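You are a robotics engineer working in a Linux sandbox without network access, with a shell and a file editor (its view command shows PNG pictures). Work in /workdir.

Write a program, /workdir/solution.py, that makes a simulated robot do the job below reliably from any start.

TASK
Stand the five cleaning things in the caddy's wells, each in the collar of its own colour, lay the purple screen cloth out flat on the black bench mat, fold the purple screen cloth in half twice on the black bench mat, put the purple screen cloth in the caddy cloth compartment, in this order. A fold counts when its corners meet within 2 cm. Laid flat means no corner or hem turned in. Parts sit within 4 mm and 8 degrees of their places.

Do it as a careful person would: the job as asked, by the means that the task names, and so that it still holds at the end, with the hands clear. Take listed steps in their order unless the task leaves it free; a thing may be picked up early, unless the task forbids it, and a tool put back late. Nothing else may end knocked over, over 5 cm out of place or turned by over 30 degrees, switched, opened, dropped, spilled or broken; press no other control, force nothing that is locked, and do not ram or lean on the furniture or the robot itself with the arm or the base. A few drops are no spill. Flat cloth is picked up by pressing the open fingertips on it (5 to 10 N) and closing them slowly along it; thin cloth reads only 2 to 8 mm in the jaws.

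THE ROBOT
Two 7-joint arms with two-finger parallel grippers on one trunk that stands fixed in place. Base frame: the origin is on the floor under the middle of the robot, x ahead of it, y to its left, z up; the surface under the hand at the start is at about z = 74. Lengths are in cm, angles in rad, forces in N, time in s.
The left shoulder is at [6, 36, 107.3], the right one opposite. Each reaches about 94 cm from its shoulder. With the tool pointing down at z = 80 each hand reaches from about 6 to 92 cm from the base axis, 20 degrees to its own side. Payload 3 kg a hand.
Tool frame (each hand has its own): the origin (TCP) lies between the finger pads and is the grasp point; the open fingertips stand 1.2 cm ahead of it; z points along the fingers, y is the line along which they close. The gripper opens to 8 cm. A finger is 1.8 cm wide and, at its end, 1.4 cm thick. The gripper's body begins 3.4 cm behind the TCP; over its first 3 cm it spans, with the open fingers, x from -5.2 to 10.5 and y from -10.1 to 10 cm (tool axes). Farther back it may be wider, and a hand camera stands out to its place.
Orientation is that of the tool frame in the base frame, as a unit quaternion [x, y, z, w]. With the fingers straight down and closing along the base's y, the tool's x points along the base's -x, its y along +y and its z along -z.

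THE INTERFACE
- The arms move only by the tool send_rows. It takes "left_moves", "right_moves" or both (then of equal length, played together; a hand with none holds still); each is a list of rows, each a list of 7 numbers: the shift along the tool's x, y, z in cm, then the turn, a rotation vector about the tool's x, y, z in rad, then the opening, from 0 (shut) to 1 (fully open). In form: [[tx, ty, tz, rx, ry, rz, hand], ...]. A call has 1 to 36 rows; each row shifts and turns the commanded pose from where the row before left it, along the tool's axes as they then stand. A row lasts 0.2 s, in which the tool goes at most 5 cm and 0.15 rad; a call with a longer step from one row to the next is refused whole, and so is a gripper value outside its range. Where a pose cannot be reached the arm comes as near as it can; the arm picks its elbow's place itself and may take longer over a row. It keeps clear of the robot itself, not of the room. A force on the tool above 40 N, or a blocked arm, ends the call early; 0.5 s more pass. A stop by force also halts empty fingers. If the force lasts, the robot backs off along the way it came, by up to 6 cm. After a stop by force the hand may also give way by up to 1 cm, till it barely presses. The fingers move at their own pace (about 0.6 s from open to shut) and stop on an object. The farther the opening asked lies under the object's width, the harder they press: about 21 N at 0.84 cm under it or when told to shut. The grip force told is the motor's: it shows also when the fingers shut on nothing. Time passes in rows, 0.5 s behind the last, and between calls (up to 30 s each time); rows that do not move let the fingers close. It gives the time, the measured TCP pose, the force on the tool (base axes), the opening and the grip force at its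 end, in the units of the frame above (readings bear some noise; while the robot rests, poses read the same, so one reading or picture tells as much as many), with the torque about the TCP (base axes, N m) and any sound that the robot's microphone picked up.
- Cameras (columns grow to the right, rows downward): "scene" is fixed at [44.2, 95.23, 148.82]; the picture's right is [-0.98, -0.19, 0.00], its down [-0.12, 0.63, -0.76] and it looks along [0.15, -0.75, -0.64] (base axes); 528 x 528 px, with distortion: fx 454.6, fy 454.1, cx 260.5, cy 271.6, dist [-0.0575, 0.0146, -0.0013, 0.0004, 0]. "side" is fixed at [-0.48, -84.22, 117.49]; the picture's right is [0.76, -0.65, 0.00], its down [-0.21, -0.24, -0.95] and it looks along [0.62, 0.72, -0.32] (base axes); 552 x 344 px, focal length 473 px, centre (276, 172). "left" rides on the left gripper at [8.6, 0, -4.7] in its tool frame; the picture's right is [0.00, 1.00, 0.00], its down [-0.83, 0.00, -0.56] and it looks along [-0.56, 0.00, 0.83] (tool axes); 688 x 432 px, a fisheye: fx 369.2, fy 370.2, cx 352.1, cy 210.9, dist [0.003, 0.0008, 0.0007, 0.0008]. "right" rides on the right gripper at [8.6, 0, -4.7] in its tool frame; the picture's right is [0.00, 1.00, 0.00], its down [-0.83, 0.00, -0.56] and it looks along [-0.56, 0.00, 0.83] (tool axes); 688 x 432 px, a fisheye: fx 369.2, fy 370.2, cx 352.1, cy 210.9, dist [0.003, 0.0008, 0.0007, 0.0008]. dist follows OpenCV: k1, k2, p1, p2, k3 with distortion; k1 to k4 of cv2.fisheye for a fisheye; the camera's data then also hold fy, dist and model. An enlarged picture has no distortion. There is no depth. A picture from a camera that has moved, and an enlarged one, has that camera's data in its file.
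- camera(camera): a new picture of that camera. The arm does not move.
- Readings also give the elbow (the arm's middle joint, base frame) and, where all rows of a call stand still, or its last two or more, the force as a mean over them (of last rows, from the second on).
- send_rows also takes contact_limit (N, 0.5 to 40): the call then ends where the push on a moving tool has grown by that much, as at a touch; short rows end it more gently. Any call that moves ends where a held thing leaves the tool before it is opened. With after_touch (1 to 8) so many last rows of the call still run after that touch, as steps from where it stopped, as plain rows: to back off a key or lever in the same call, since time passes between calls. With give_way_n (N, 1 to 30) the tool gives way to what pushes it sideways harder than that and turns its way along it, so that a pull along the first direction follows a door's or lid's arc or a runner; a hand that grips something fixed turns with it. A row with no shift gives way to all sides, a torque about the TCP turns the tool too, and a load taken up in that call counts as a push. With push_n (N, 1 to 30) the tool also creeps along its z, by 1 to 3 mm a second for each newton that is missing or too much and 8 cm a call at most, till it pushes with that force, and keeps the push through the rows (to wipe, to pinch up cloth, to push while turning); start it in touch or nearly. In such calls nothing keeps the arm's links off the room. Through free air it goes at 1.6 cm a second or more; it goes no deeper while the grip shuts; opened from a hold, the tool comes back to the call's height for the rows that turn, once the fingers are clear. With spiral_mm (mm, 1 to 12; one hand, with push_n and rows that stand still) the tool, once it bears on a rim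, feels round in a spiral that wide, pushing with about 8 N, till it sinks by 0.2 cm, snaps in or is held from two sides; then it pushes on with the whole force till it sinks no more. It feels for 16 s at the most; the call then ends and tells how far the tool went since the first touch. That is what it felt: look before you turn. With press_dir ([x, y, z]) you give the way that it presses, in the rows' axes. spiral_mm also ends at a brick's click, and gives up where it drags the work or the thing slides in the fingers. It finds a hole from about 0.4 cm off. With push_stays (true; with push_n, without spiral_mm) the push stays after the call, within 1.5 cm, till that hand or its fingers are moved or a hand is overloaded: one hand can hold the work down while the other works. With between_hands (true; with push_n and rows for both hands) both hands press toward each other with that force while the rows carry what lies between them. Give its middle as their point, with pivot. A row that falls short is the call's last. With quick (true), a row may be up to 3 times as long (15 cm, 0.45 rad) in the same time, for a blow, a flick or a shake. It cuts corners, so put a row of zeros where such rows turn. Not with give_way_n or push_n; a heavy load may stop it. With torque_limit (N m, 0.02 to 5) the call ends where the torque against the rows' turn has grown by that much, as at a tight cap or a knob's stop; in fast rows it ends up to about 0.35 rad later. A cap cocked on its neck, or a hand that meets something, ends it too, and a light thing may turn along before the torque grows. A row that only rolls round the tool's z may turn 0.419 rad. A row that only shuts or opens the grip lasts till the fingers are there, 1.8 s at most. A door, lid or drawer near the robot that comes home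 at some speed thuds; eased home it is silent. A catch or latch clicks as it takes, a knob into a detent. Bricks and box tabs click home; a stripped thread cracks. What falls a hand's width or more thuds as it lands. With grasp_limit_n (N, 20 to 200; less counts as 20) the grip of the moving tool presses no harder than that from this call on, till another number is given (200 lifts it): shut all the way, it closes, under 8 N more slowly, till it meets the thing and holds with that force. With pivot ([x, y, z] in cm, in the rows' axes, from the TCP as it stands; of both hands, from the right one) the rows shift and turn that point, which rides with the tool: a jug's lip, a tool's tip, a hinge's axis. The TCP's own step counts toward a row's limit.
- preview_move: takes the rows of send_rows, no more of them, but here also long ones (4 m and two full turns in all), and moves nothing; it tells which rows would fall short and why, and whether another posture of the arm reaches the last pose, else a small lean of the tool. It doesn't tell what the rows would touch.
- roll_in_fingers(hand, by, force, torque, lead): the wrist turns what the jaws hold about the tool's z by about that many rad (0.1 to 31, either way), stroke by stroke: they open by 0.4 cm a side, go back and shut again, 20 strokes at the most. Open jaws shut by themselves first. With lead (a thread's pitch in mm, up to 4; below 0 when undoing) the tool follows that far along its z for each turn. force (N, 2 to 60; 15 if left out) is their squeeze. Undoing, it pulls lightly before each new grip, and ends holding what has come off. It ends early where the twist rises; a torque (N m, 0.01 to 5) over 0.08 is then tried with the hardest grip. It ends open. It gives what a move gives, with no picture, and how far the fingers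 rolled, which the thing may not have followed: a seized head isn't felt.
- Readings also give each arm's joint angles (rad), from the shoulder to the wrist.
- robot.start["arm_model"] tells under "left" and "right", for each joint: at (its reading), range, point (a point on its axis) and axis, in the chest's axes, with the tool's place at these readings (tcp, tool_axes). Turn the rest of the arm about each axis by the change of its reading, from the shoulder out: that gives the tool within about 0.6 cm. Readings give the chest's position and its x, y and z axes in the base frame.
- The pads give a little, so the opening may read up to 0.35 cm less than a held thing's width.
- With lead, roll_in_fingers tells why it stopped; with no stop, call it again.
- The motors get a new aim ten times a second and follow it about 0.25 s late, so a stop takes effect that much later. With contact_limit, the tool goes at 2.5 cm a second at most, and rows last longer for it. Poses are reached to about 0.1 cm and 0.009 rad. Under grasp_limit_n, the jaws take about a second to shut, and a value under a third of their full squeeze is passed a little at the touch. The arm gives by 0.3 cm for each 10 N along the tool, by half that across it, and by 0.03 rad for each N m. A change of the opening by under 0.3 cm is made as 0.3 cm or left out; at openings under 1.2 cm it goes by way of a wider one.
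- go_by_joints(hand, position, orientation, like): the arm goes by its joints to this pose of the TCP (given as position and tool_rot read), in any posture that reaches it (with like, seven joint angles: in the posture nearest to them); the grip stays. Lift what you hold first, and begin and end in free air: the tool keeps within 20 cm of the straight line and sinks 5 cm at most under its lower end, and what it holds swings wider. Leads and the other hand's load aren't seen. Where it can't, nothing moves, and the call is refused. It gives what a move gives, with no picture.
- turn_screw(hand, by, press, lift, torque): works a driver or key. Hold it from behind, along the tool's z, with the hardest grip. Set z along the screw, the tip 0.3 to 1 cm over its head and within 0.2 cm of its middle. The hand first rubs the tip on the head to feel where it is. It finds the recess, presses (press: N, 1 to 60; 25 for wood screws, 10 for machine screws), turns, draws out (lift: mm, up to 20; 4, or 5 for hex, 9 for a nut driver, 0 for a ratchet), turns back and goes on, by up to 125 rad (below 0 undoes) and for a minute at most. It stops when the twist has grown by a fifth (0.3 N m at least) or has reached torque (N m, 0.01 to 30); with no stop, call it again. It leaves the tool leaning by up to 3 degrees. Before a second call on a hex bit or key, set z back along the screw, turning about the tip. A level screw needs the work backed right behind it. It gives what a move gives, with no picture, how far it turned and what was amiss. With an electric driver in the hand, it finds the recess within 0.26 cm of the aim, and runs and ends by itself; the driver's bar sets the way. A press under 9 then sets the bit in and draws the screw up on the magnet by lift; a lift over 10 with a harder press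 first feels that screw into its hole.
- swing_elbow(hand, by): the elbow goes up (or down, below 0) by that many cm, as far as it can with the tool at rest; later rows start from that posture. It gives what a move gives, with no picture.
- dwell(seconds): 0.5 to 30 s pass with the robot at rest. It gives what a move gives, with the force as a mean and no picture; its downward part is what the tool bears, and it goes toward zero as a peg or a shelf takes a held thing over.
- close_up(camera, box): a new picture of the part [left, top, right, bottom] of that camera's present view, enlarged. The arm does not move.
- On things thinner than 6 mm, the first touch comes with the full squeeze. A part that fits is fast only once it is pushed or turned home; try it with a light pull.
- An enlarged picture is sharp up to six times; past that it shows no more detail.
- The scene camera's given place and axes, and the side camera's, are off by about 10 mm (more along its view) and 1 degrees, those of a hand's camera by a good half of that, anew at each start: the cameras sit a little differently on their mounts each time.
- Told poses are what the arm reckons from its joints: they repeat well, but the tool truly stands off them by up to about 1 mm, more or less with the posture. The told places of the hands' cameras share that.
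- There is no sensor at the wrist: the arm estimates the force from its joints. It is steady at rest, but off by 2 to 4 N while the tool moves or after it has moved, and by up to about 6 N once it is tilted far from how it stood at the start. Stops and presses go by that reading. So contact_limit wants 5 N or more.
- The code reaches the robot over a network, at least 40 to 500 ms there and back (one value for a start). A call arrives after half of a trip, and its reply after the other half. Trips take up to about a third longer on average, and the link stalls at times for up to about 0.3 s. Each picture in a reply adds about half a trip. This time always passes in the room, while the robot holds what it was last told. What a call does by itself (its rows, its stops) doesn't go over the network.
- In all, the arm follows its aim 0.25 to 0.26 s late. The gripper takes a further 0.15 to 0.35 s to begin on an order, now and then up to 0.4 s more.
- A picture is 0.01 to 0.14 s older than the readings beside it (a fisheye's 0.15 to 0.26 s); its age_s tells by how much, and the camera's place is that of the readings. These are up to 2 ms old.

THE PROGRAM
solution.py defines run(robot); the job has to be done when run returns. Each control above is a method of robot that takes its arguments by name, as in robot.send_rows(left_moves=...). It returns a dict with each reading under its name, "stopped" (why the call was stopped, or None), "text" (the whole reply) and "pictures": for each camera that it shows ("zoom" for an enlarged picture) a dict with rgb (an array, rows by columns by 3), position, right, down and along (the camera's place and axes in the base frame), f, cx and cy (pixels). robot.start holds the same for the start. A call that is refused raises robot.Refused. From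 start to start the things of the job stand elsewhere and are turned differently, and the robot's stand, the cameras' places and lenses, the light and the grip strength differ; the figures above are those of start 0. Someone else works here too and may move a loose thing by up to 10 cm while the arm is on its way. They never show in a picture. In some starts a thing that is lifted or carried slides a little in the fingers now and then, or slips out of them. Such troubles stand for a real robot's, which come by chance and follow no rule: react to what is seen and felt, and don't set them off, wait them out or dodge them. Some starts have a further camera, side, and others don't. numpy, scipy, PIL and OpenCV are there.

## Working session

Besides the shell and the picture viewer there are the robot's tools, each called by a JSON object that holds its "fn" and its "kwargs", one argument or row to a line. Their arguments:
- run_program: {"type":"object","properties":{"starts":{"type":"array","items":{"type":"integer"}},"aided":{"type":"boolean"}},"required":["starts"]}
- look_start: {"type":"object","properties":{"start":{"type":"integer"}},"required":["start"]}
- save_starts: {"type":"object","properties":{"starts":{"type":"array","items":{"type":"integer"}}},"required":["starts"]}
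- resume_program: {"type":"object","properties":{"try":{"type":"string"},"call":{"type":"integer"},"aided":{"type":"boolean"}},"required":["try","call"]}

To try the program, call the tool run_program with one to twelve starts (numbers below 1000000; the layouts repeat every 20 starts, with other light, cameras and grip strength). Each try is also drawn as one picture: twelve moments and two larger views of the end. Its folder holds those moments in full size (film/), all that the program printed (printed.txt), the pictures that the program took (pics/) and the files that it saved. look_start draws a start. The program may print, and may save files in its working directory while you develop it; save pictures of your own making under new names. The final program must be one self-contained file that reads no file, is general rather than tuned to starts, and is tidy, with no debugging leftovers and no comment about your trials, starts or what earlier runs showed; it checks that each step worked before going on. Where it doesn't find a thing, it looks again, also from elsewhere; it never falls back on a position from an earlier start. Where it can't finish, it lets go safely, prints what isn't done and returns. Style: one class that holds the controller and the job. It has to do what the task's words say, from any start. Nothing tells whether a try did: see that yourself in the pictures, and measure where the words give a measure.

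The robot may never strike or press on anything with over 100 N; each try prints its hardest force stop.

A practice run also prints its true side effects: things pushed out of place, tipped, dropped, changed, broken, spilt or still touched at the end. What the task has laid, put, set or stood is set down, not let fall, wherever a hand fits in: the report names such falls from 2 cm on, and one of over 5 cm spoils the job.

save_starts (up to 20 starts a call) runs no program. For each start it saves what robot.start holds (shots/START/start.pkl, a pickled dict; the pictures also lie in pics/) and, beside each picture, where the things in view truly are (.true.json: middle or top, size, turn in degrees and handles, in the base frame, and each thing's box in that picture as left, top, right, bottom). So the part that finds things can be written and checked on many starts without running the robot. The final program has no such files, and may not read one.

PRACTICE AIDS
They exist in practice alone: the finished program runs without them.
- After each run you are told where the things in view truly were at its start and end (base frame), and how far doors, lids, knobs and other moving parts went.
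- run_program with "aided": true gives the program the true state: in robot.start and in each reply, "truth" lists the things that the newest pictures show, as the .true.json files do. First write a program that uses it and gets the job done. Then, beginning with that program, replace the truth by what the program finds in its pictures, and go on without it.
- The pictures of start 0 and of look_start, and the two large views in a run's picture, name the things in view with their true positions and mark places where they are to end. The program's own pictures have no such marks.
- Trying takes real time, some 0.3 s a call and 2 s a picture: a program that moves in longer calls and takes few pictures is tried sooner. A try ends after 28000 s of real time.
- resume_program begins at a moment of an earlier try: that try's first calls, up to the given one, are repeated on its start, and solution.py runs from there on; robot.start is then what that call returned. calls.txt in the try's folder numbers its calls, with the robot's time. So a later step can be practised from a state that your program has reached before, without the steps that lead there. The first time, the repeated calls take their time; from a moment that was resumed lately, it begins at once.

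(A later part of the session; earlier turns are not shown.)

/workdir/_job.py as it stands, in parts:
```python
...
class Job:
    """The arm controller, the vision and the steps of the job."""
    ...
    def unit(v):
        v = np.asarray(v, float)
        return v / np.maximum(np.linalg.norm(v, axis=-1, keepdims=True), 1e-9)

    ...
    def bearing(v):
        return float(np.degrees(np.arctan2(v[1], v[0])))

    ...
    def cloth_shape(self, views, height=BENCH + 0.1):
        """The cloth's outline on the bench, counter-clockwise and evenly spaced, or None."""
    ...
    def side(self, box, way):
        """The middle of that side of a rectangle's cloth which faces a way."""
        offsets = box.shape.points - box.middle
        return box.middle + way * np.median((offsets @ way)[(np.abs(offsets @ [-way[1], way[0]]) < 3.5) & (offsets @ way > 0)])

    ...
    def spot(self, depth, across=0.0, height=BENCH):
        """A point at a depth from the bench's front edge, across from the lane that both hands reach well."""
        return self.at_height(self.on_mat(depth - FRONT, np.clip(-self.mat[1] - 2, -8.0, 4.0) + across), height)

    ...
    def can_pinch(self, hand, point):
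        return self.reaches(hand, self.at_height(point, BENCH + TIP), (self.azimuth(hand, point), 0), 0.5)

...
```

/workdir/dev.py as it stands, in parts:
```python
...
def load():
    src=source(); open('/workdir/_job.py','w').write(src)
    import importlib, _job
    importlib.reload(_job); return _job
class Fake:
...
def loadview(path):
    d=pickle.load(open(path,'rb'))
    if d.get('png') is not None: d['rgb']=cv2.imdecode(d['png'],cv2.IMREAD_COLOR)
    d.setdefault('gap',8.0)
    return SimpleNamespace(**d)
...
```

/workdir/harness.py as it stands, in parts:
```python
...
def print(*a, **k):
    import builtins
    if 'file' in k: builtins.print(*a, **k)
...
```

View /workdir/v/a.png

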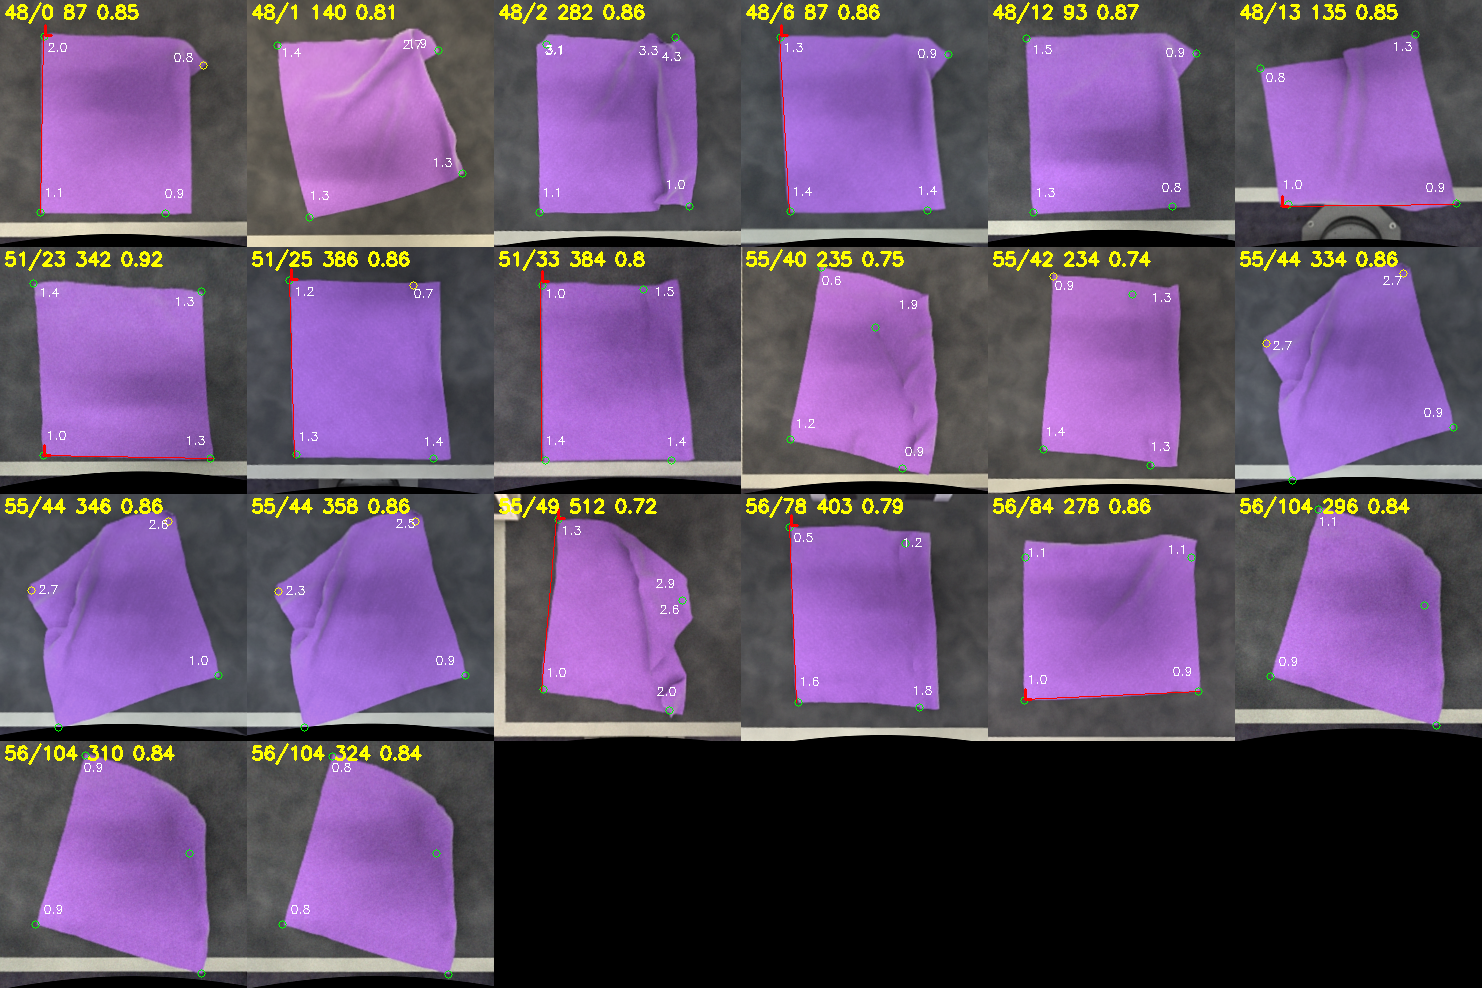

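```bash
cd /workdir && cat > t1.py <<'E'
from dev import *
J=load()
for d,c in (('048_start1',140),('048_start12',93),('055_start40',235),('055_start42',234),('055_start44',358),('056_start104',324),('056_start78',403)):
    fs={int(os.path.basename(f)[1:4]):f for f in glob.glob(f'runs/{d}/v[0-9]*.pkl')}
    v=loadview(fs[max(k for k in fs if k<=c)]); j=J.Job(Fake(0)); j.mount,j.mat,j.balance=v.mount,v.mat,v.balance
    sh=j.cloth_shape([v]); print(d,'edge',j.spot(0)[:2].round(1))
    for a in sh.corners:
        for b in sh.corners:
            L=np.linalg.norm(a.tip-b.tip); way=j.unit(a.tip-b.tip); line=j.bearing(way)
            if 27<L<35 and -45<line<140: print('  ',a.tip.round(1),b.tip.round(1),'L %.1f line %.0f al %.2f %.2f'%(L,line,np.max(a.edges@-way),np.max(b.edges@way)),j.can_pinch('left',a.tip),j.can_pinch('right',b.tip),'flaw %.1f %.1f'%(a.flaw,b.flaw))
E
python3 t1.py; awk '/DROPPED/{f=1} f' runs/056_start60/log.txt | grep -E "PICK|STOP|Unfin|Runtime|TROUBLE" | cut -c1-170 | sed -n 2,12p;  awk '/DROPPED/{f=1} f' runs/056_start64/log.txt | head -12 | cut -c1-200; awk '/DROPPED/{f=1} f' runs/056_start69/log.txt | head -12 | cut -c1-200; grep -E "LOST|STOP" runs/056_start{69,67}/log.txt | cut -c1-170
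```

```text
048_start1 edge [45.9 -2.1]
   [ 85.9 -10.2] [ 59.6 -19. ] L 27.8 line 19 al 0.83 0.99 False True flaw 2.7 1.3
   [83.2 14.7] [ 82.1 -14.7] L 29.4 line 88 al 1.00 0.74 False False flaw 1.4 1.9
   [83.2 14.7] [51.5  8.8] L 32.2 line 11 al 0.99 0.99 False True flaw 1.4 1.3
   [51.5  8.8] [ 59.6 -19. ] L 29.0 line 106 al 1.00 0.99 True True flaw 1.3 1.3
048_start12 edge [46.  -1.9]
   [ 78.7 -15.6] [ 51.  -14.1] L 27.7 line -3 al 0.83 0.99 False True flaw 0.9 0.8
   [81.3 14.8] [ 78.7 -15.6] L 30.5 line 85 al 1.00 0.89 False True flaw 1.5 0.9
   [81.3 14.8] [49.8 14. ] L 31.6 line 1 al 1.00 1.00 False True flaw 1.5 1.3
   [49.8 14. ] [ 51.  -14.1] L 28.1 line 93 al 1.00 1.00 True True flaw 1.3 0.8
055_start40 edge [40.9 -2. ]
   [75.8 -8.1] [43.5 -8.5] L 32.2 line 1 al 0.99 0.98 False True flaw 1.9 0.9
   [80.8 10.9] [49.6 16.6] L 31.7 line -10 al 1.00 1.00 False True flaw 0.6 1.2
055_start42 edge [41. -2.]
   [ 78.2 -11.4] [ 45.7 -11. ] L 32.5 line -1 al 0.99 1.00 False True flaw 1.3 1.3
   [80.5 11.2] [48.8 13.2] L 31.8 line -4 al 1.00 1.00 False True flaw 0.9 1.4
055_start44 edge [41. -2.]
   [ 79.6 -10.4] [ 50.1 -18.4] L 30.6 line 15 al 1.00 1.00 False True flaw 2.5 0.9
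   [65.7 15.7] [ 79.6 -10.4] L 29.6 line 118 al 1.00 0.86 True True flaw 2.3 2.5
056_start104 edge [41. -2.]
   [80.4  8.8] [49.7 17.6] L 32.0 line -16 al 1.00 1.00 False True flaw 0.8 0.8
056_start78 edge [41. -2.]
   [ 78.7 -11. ] [ 46.7 -12.7] L 32.1 line 3 al 1.00 1.00 False True flaw 1.2 1.8
   [79.7 14.1] [48.1 12.8] L 31.7 line 2 al 1.00 1.00 True True flaw 0.5 1.6
[134 t248] STOP stopped in row 6 (left hand): the force on the tool passed its limit at 40 N (the readings are from after the stop); the commanded
[136 t251] PICK left ora LYING [-78.0, 0.0] [56.37, 31.17, 75.82] -> None w 5.74 ([55.1, 36.2, 76.2], 86)
[142 t266] PICK left ora LYING [104.0, 0.0] [56.38, 30.94, 75.82] -> None w 5.74 ([55.1, 36.2, 76.2], 86)
[148 t276] PICK left ora LYING [104.0, 0.0] [56.32, 31.29, 75.82] -> None w 5.74 ([55.1, 36.2, 76.2], 86)
[154 t290] PICK left ora LYING [-75.0, 0.0] [56.34, 31.25, 75.82] -> None w 5.74 ([55.1, 36.2, 76.2], 86)
[160 t300] PICK left ora LYING [-76.0, 0.0] [56.38, 30.96, 75.82] -> None w 5.74 ([55.1, 36.2, 76.2], 86)
[166 t315] PICK left ora LYING [104.0, 0.0] [56.38, 30.96, 75.82] -> None w 5.74 ([55.1, 36.2, 76.2], 86)
[172 t325] PICK left ora LYING [104.0, 0.0] [56.31, 31.25, 75.82] -> None w 5.74 ([55.1, 36.2, 76.2], 86)
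[178 t339] PICK left ora LYING [-76.0, 0.0] [56.33, 31.25, 75.82] -> None w 5.74 ([55.1, 36.2, 76.2], 86)
[184 t349] PICK left ora LYING [-75.0, 0.0] [56.38, 30.98, 75.82] -> None w 5.74 ([55.1, 36.2, 76.2], 86)
[190 t364] PICK left ora LYING [104.0, 0.0] [56.38, 30.97, 75.82] -> None w 5.74 ([55.1, 36.2, 76.2], 86)
[58 t114] DROPPED green from [66.11, 41.9, 83.31] now ([61.6, 38.8, 77.4], 0) None
[58 t114]   CARRY LOST green polish jar [66.11, 41.9, 83.31] 4.9
[58 t114] INSERT gre False
[64 t122] PICK left gre up [0, 8] [44.94, 27.58, 74.0] -> None w 6.19 ([61.6, 38.8, 77.4], 0)
[73 t140] PICK left gre up [-15, 8] [61.58, 38.79, 74.5] -> ok w 3.72 
[74 t142] STOP stopped in row 4 (left hand): the held thing left the tool; the commanded pose is now the measured one
[74 t142]   CARRY LOST green polish jar [61.52, 38.79, 83.27] 2.63
[74 t142] INSERT gre False
[76 t146]   CARRY LOST green polish jar [58.31, 12.96, 80.47] 0.0
[78 t150] SET_DOWN gre [0.0, 7.91, 0.0] 1.6 ([61.6, 39.1, 77.4], 0)
[82 t157] PICK left gre up [0, 8] [58.29, 13.01, 74.0] -> None w 6.19 ([61.6, 39.1, 77.4], 0)
[88 t171] PICK left gre up [-15, 8] [61.5, 39.09, 74.5] -> ok w 3.7 
[218 t509] DROPPED blue from [52.46, 22.54, 93.31] now ([51.7, 19.7, 79.5], 0) None
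[218 t509]   CARRY LOST blue screen spray [52.46, 22.54, 93.31] 2.99
[218 t509] INSERT blu False
[224 t520] PICK left blu up [0, 8] [48.13, 8.97, 74.0] -> None w 4.29 ([51.7, 19.7, 79.5], 0)
[230 t532] PICK left blu up [0, 8] [51.61, 19.6, 74.0] -> ok w 1.79 
[231 t534] STOP stopped in row 6 (left hand): the held thing left the tool; the commanded pose is now the measured one
[231 t534]   CARRY LOST blue screen spray [51.55, 19.62, 89.37] 0.0
[231 t534] INSERT blu False
[242 t552] PICK left blu up [0, 8] [51.63, 19.62, 74.0] -> ok w 1.79 
[252 t572] INSERT blu True
[252 t572] STOCK_CADDY done
[255 t578] BOX 0 at [55.6, -46.9] size [10.8, 19.7] fill 0.69 gaps [0.6, 2.4, 1.9, 3.2] | open 0.16 top 83.0 d [3.4, 8.1, 9.8, 10.1, 16.5, 18.6] z 77.5
runs/056_start69/log.txt:[54 t113] STOP stopped in row 21 (right hand): the held thing left the tool; the commanded pose is now the measured one
runs/056_start69/log.txt:[54 t113]   CARRY LOST yellow swab tube [46.15, -4.22, 92.19] 0.0
runs/056_start69/log.txt:[82 t184] STOP stopped in row 18 (left hand): the held thing left the tool; the commanded pose is now the measured one
runs/056_start69/log.txt:[95 t229] STOP stopped in row 9 (left hand): the held thing left the tool; the commanded pose is now the measured one
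runs/056_start69/log.txt:[218 t509]   CARRY LOST blue screen spray [52.46, 22.54, 93.31] 2.99
runs/056_start69/log.txt:[231 t534] STOP stopped in row 6 (left hand): the held thing left the tool; the commanded pose is now the measured one
runs/056_start69/log.txt:[231 t534]   CARRY LOST blue screen spray [51.55, 19.62, 89.37] 0.0
runs/056_start67/log.txt:[94 t166]   CARRY LOST red screen brush [74.83, 47.01, 87.58] 3.12
runs/056_start67/log.txt:[158 t296] STOP stopped in row 22 (right hand): the held thing left the tool; the commanded pose is now the measured one
runs/056_start67/log.txt:[158 t296]   CARRY LOST orange dust blower [59.48, 11.57, 84.79] 0.0
runs/056_start67/log.txt:[187 t359] STOP stopped in row 5 (left hand): the held thing left the tool; the commanded pose is now the measured one
runs/056_start67/log.txt:[199 t393] STOP stopped in row 25 (left hand): the held thing left the tool; the commanded pose is now the measured one
```

```bash
cd /workdir && ls shots/9/pics; for s in 60 64 67 84 94; do grep "BOX" runs/056_start$s/log.txt | tail -1 | cut -c1-180; done; python3 - <<'E'
from PIL import Image
import glob
fs=sorted(glob.glob('/workdir/runs/056_start69/pics/*scene.png'))
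ims=[Image.open(f).convert('RGB') for f in glob.glob('/workdir/shots/9/pics/*scene.png')+glob.glob('/workdir/shots/9/pics/*side.png')+glob.glob('/workdir/shots/9/pics/*left.png')]
W=sum(i.width for i in ims); o=Image.new('RGB',(W,528)); x=0
for i in ims: o.paste(i,(x,0)); x+=i.width
o.save('/workdir/v/a.png')
E
```

```text
000_left.json
000_left.png
000_left.true.json
000_right.json
000_right.png
000_right.true.json
000_scene.json
000_scene.png
000_scene.true.json
000_side.json
000_side.png
000_side.true.json
[488 t1030] BOX 3 at [62.7, 38.6] size [15.9, 17.7] fill 0.91 gaps [0.8, 1.0, 1.9, 0.5] | open 0.24 top 78.9 d [0.2, 0.6, 1.5, 1.5, 1.7, 1.7] z 75.1
[382 t824] BOX 3 at [62.2, 44.4] size [16.3, 16.7] fill 0.95 gaps [1.5, 0.4, 0.4, 0.4] | open 0.26 top 77.1 d [0.1, 0.4, 0.5, 0.5, 0.7, 0.9] z 74.9
[448 t953] BOX 0 at [62.3, 42.6] size [16.4, 18.8] fill 0.88 gaps [2.4, 0.8, 1.9, 0.6] | open 0.26 top 77.0 d [0.5, 0.8, 2.1, 2.3, 2.5, 2.6] z 75.9
[387 t819] BOX 3 at [62.2, 44.1] size [17.0, 16.4] fill 0.93 gaps [1.3, 0.4, 0.5, 0.3] | open 0.26 top 77.2 d [0.3, 0.4, 0.6, 0.9, 0.9, 1.1] z 74.8
[400 t896] BOX 3 at [62.1, 43.7] size [16.8, 17.5] fill 0.94 gaps [1.4, 0.5, 1.3, 0.4] | open 0.27 top 76.3 d [0.4, 1.3, 1.4, 1.4, 1.4, 1.6] z 75.4
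```

View /workdir/v/a.png

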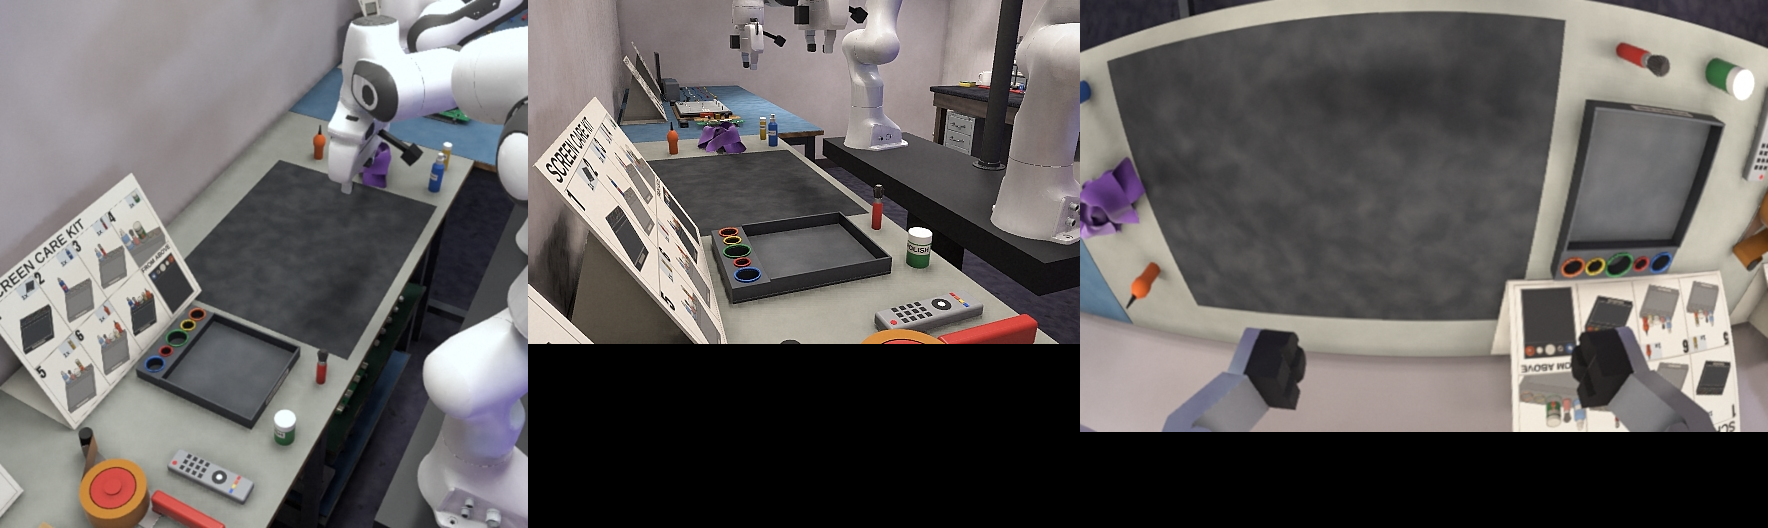

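```bash
cd /workdir && wc -l src/*.py && cat src/00_head.py src/10_geom.py src/20_motion.py
```

```text
   85 src/00_head.py
   51 src/10_geom.py
  153 src/20_motion.py
  173 src/30_camera.py
  190 src/40_things.py
  327 src/50_stock.py
  115 src/60_clothsee.py
  266 src/70_cloth.py
  140 src/80_fold.py
   35 src/90_run.py
 1535 total
"""Stock the screen-care caddy: five things into their wells, then spread, fold and stow the cloth."""
import re
from types import SimpleNamespace

import cv2
import numpy as np
from scipy import ndimage
from scipy.optimize import least_squares
from scipy.spatial.distance import cdist
from scipy.spatial.transform import Rotation

HANDS = ("left", "right")
SIDE = {"left": 1.0, "right": -1.0}
UP = np.array([0.0, 0.0, 1.0])
BENCH = 74.0                      # height of the bench top
TIP = 1.2                         # fingertips ahead of the TCP
MAT = np.array([45.5, 58.0])      # depth and width of the bench mat
FRONT = 25.5                      # from the mat's middle to the bench's front edge
WALL = 31.5                       # from the mat's middle to the wall behind the bench
EDGES = ((0, -1), (0, 1), (1, -1), (1, 1))

COLLAR_TOP = 77.1
WELL_FLOOR = 74.5
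WELL_ROW = 9.85                   # from the caddy's middle to its row of wells
CADDY = np.array([25.6, 20.0])
COMPARTMENT = -2.6                # from the caddy's middle to that of its cloth compartment

# The five things, in the order in which the hand still fits in between them. hue and spread are
# in degrees; shape lists (height, radius) from the foot up and is coloured up to `painted`, above
# which it is light (cap 1) or dark (cap -1); grip is the height at which the left hand, which has to
# fit in between the wells, and the right hand hold the thing, and width its width there; well is the
# place of its well along the row and collar the collar's radius.
THINGS = {
    "green polish jar": SimpleNamespace(
        hue=142, spread=45, pale=0.2, shape=[(0, 1.88), (4.3, 1.88), (5.8, 1.9)],
        heel=0.2, label=(1.6, 3.9), painted=4.4, cap=1, grip=(5.0, 4.0), width=3.8, well=-0.17, collar=2.06),
    "yellow swab tube": SimpleNamespace(
        hue=43, spread=11, pale=0.42, shape=[(0, 1.13), (6.9, 1.13), (8.0, 1.15)],
        heel=0.17, label=(3.5, 5.7), painted=6.8, cap=1, grip=(7.4, 6.0), width=2.3, well=-4.23, collar=1.36),
    "red screen brush": SimpleNamespace(
        hue=1, spread=10, pale=0.42, shape=[(0, 0.92), (5.3, 0.92), (5.6, 0.82), (6.6, 0.82), (8.0, 1.05), (9.0, 0.5)],
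        heel=0.17, label=(0, 0), painted=5.68, cap=1, grip=(7.7, 7.7), width=2.1, well=3.61, collar=1.16),
    "orange dust blower": SimpleNamespace(
        hue=19, spread=8, pale=0.45,
        shape=[(0, 1.32), (3.5, 1.32), (4.6, 1.69), (6.2, 1.69), (7.7, 0.6), (7.75, 0.48), (10.4, 0.22)],
        heel=0.17, label=(0, 0), painted=7.7, cap=-1, grip=(9.2, 9.2), width=0.9, well=-7.76, collar=1.6),
    "blue screen spray": SimpleNamespace(
        hue=221, spread=11, pale=0.45,
        shape=[(0, 1.58), (7.5, 1.58), (8.5, 0.97), (9.7, 0.95), (9.75, 0.63), (11.0, 0.63)],
        heel=0.17, label=(3.2, 5.5), painted=8.47, cap=1, grip=(9.8, 9.8), width=1.9, well=7.39, collar=1.8),
}
CLOTH = 31.4                      # side of the square cloth
CELL = 0.2                        # of the maps of the cloth
CLOTH_STEPS = ("lay the cloth out flat", "fold it in half", "fold it in half again", "put it in its compartment")
PURPLE = SimpleNamespace(hue=279, spread=28, pale=0.2)

# Points inside a gripper's body, its camera and its wrist, in the tool's axes.
HAND_BODY = np.array([[x, y, z] for x in (-2, 2) for y in np.linspace(-8.5, 8.5, 6) for z in (-5, -9)]
                     + [[8.6, 0, -5], [6, 0, -9], [-5, 0, -12], [2, 0, -14], [-2, 0, -19], [2, 0, -19]], float)

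Unfinished = RuntimeError           # raised where a step cannot be completed


class Job:
    """The arm controller, the vision and the steps of the job."""

    def __init__(self, robot):
        self.robot = robot
        self.state = dict(robot.start)
        self.shoulder = {h: np.add(self.state["chest position"], self.state["arm_model"][h]["point"][0]) for h in HANDS}
        self.opening = {h: min(1.0, self.state[h + "_grip_width"] / 8) for h in HANDS}
        self.drift = {h: 0.0 for h in HANDS}
        self.mount = {h: np.zeros(6) for h in HANDS}
        self.balance = {h: np.ones(3) for h in HANDS}
        self.mat = None
        self.caddy = None
        self.seen = {}
        self.last_place = {}
        self.misses = 0
        self.held = None
        self.stocked = []
        self.stage = 0
        self.cloth_place = None
        self.heap = np.zeros((0, 3))

    # ------------------------------------------------------------------ geometry

    @staticmethod
    def check(condition, trouble):
        if not condition:
            raise Unfinished(trouble)

    @staticmethod
    def unit(v):
        v = np.asarray(v, float)
        return v / np.maximum(np.linalg.norm(v, axis=-1, keepdims=True), 1e-9)

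    @staticmethod
    def heading(degrees):
        return np.array([np.cos(np.radians(degrees)), np.sin(np.radians(degrees))])

    @staticmethod
    def bearing(v):
        return float(np.degrees(np.arctan2(v[1], v[0])))

    @staticmethod
    def wrap(degrees, period=360.0):
        return (degrees + period / 2) % period - period / 2

    @staticmethod
    def tool(yaw=0.0, pitch=0.0, roll=0.0):
        """Tool axes for a stance. At zero the fingers point down and close along y, with the camera
        on the robot's side; pitch leans the fingers away from the camera, roll leans them along y."""
        turn = Rotation.from_euler("ZYX", [yaw, -pitch, roll], degrees=True).as_matrix()
        return turn @ np.diag([-1.0, 1.0, -1.0])

    @classmethod
    def placed(cls, frame, x, y):
        """Base coordinates of a point given in a level frame (x, y, turn in degrees)."""
        along = cls.heading(frame[2])
        return np.asarray(frame[:2]) + np.multiply.outer(x, along) + np.multiply.outer(y, [-along[1], along[0]])

    def on_mat(self, x, y):
        return self.placed(self.mat, x, y)

    @classmethod
    def within(cls, frame, points, half):
        """Which points lie in a rectangle that reaches half (x, y) to either side of a frame's origin."""
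        local = cls.placed([0, 0, -frame[2]], *(np.asarray(points)[..., :2] - frame[:2]).T)
        return np.all(np.abs(local) < half, axis=-1)

    @staticmethod
    def at_height(points, height):
        points = np.asarray(points, float)[..., :2]
        return np.concatenate([points, np.full_like(points[..., :1], height)], -1)

    # ------------------------------------------------------------------ arms

    def call(self, name, **arguments):
        try:
            reply = getattr(self.robot, name)(**arguments)
        except self.robot.Refused as refusal:
            raise Unfinished(f"the robot refused a call ({refusal})") from refusal
        self.state.update(reply)
        return reply

    def position(self, hand):
        return np.array(self.state[hand + "_position"], float)

    def orientation(self, hand):
        return Rotation.from_quat(self.state[hand + "_tool_rot"]).as_matrix()

    def width(self, hand):
        return float(self.state[hand + "_grip_width"])

    def force(self, hand):
        return np.array(self.state[hand + "_wrist_force"], float)

    def azimuth(self, hand, position):
        return self.bearing(np.asarray(position)[:2] - self.shoulder[hand][:2])

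    def stance(self, hand):
        """The tool's (yaw, pitch, roll), with the yaw counted as far as the wrist is wound."""
        axes = self.orientation(hand) @ np.diag([-1.0, 1.0, -1.0])
        yaw, pitch, roll = Rotation.from_matrix(axes).as_euler("ZYX", degrees=True)
        wound = self.azimuth(hand, self.position(hand)) + SIDE[hand] * np.degrees(self.state[hand + "_joint angles"][6])
        return np.array([wound + self.wrap(yaw - wound), -pitch, roll])

    def easy_yaw(self, hand, position, yaw, period=360.0):
        """The yaw, counted in whole periods, that is nearest to the middle of the wrist's range."""
        middle = self.azimuth(hand, position) - SIDE[hand] * 45
        return middle + self.wrap(yaw - middle, period)

    def reaches(self, hand, position, stance, margin=0.0):
        """Whether the arm is long enough for this pose and its wrist turns that far."""
        along = self.tool(*stance)[:, 2]
        flange = np.asarray(position) - 20.7 * along - self.shoulder[hand]
        ahead = flange @ along
        stretch = np.hypot(ahead, np.linalg.norm(flange - ahead * along) - 8.8)
        wound = SIDE[hand] * (stance[0] - self.azimuth(hand, position))
        return 23.3 < stretch < 70.6 - margin and -195 < wound < 105

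    def track(self, step, turn, paths):
        """Each hand's (position, stance, opening) row by row along waypoints of that form, from where it is.
        None, or an item left out, keeps the former value."""
        tracks = {h: [(self.position(h), self.stance(h), self.opening[h])] for h in HANDS}
        for k in range(max(len(path) for path in paths.values())):
            now, goal, count = {h: tracks[h][-1] for h in HANDS}, {}, 1
            for h in HANDS:
                path = paths.get(h, [(None,)])
                position, stance, opening = (*path[min(k, len(path) - 1)], None, None)[:3]
                goal[h] = (now[h][0] if position is None else np.array(position, float),
                           now[h][1] if stance is None else np.array([*stance, 0.0, 0.0][:3]),
                           now[h][2] if opening is None else float(np.clip(opening, 0, 1)))
                swing = np.abs(goal[h][1] - now[h][1])
                needed = max(np.linalg.norm(goal[h][0] - now[h][0]) / step, np.hypot(swing[1], swing[0] + swing[2]) / turn)
                count = max(count, int(np.ceil(needed - 1e-6)))
            for h in HANDS:
                positions, stances = (np.linspace(now[h][i], goal[h][i], count + 1)[1:] for i in (0, 1))
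                tracks[h] += [(position, stance, goal[h][2]) for position, stance in zip(positions, stances)]
        return tracks

    def move(self, step=3.8, turn=7.0, rest=0, options=None, **paths):
        """Lead one or both hands through waypoints; returns why the arm stopped early, or None."""
        tracks = {h: [(position, self.tool(*stance), opening) for position, stance, opening in track + track[-1:] * rest]
                  for h, track in self.track(step, turn, paths).items()}
        gaps = [cdist(*(position + HAND_BODY @ axes.T for position, axes, _ in poses)).min() for poses in zip(*tracks.values())]
        self.check(min(gaps) > min(6.0, gaps[0] - 0.3), "the hands would have met")
        done, misses = 0, 0
        while done < len(gaps) - 1:
            rows = {h: self.rows(h, tracks[h][done + 1:done + 37]) for h in paths}
            if misses > 4 or any(np.linalg.norm(r[0][:3]) > 4.95 or np.linalg.norm(r[0][3:6]) > 0.149 for r in rows.values()):
                return "out of reach"
            if self.send(rows, **(options or {})):
                return self.state["stopped"]
            short = re.search(r"out of reach.*?row (\d+)", self.state["text"])
            done, misses = done + (int(short[1]) if short else 36), misses + bool(short)
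        for hand in [] if options else paths:
            self.raise_elbow(hand)
        return None

    def rows(self, hand, poses):
        """The rows that take a hand from where it is through poses (position, axes, opening)."""
        starts = [(self.position(hand), self.orientation(hand)), *poses]
        return [[*((position - start[0]) @ start[1]).tolist(), *Rotation.from_matrix(start[1].T @ axes).as_rotvec().tolist(), opening]
                for start, (position, axes, opening) in zip(starts, poses)]

    def send(self, rows, **options):
        """Play rows for one or both hands; returns why they were stopped, or None."""
        self.opening.update({h: r[-1][6] for h, r in rows.items()})
        return self.call("send_rows", **{h + "_moves": r for h, r in rows.items()}, **options)["stopped"]

    def go(self, hand, position, stance=None, opening=None, **how):
        return self.move(**{hand: [(position, stance, opening)]}, **how)

    def arrived(self, hand, position, stance, within):
        off = Rotation.from_matrix(self.orientation(hand).T @ self.tool(*stance)).magnitude()
        return np.linalg.norm(self.position(hand) - position) < within and off < 0.005 + within / 10

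    def settle(self, hand, position, stance):
        """Close the last millimetres to a pose; returns whether the arm got there."""
        for _ in range(3):
            if not self.arrived(hand, position, stance, 0.07):
                self.go(hand, position, stance, step=1.0)
        return self.arrived(hand, position, stance, 0.2)

    def travel(self, hand, position, stance, opening=None, level=92.0):
        """Go to a pose by a way that stays above everything on the bench."""
        here = self.position(hand)
        level = max(min(here[2], position[2]), min(level, max(here[2], position[2])), 89.0)
        path = [(self.at_height(here, level),)] if here[2] < level - 0.5 else []
        path += [(self.at_height(position, max(level, position[2])), stance, opening)]
        path += [(position,)] if position[2] < level - 1e-6 else []
        return self.move(rest=1, **{hand: path})

    def repose(self, name, **arguments):
        """Ask for a change of posture, which the robot may refuse; returns whether it was made."""
        try:
            return not self.call(name, **arguments)["stopped"]
        except Unfinished:
            return False

    def raise_elbow(self, hand):
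        """Swing the elbow back up where it has drifted aside."""
        drift = abs(self.state[hand + "_joint angles"][2])
        if drift > max(0.5, self.drift[hand] + 0.25) and self.position(hand)[2] > 77.0:
            self.repose("swing_elbow", hand=hand, by=10.0)
            self.drift[hand] = abs(self.state[hand + "_joint angles"][2])
        self.drift[hand] = min(self.drift[hand], drift)

    def twist(self, hand):
        """How far the upper arm or the forearm is rolled out of the arm's plain posture."""
        angles = np.abs(self.state[hand + "_joint angles"])
        return max(angles[2], 0.7 * angles[4])

    def park(self, hand, opening=1.0):
        """Take a hand up and aside, and give its arm the plain posture."""
        place = np.array([max(self.mat[0] - 22, 42), SIDE[hand] * 40, 104.0])
        if np.linalg.norm(self.position(hand) - place) > 2:
            self.travel(hand, place, (0, 0), opening)
        if self.twist(hand) > 0.35:
            self.repose("go_by_joints", hand=hand, position=place.tolist(), orientation=[0.0, 1.0, 0.0, 0.0],
                        like=[0.0, -0.35, 0.0, 2.5, 0.0, 1.0, 0.0])

    def use(self, hand):
        """Get an empty hand ready for work, with the other one out of its way."""
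        self.park(HANDS[hand == "left"])
        if self.twist(hand) > 1.1:
            self.park(hand)
```

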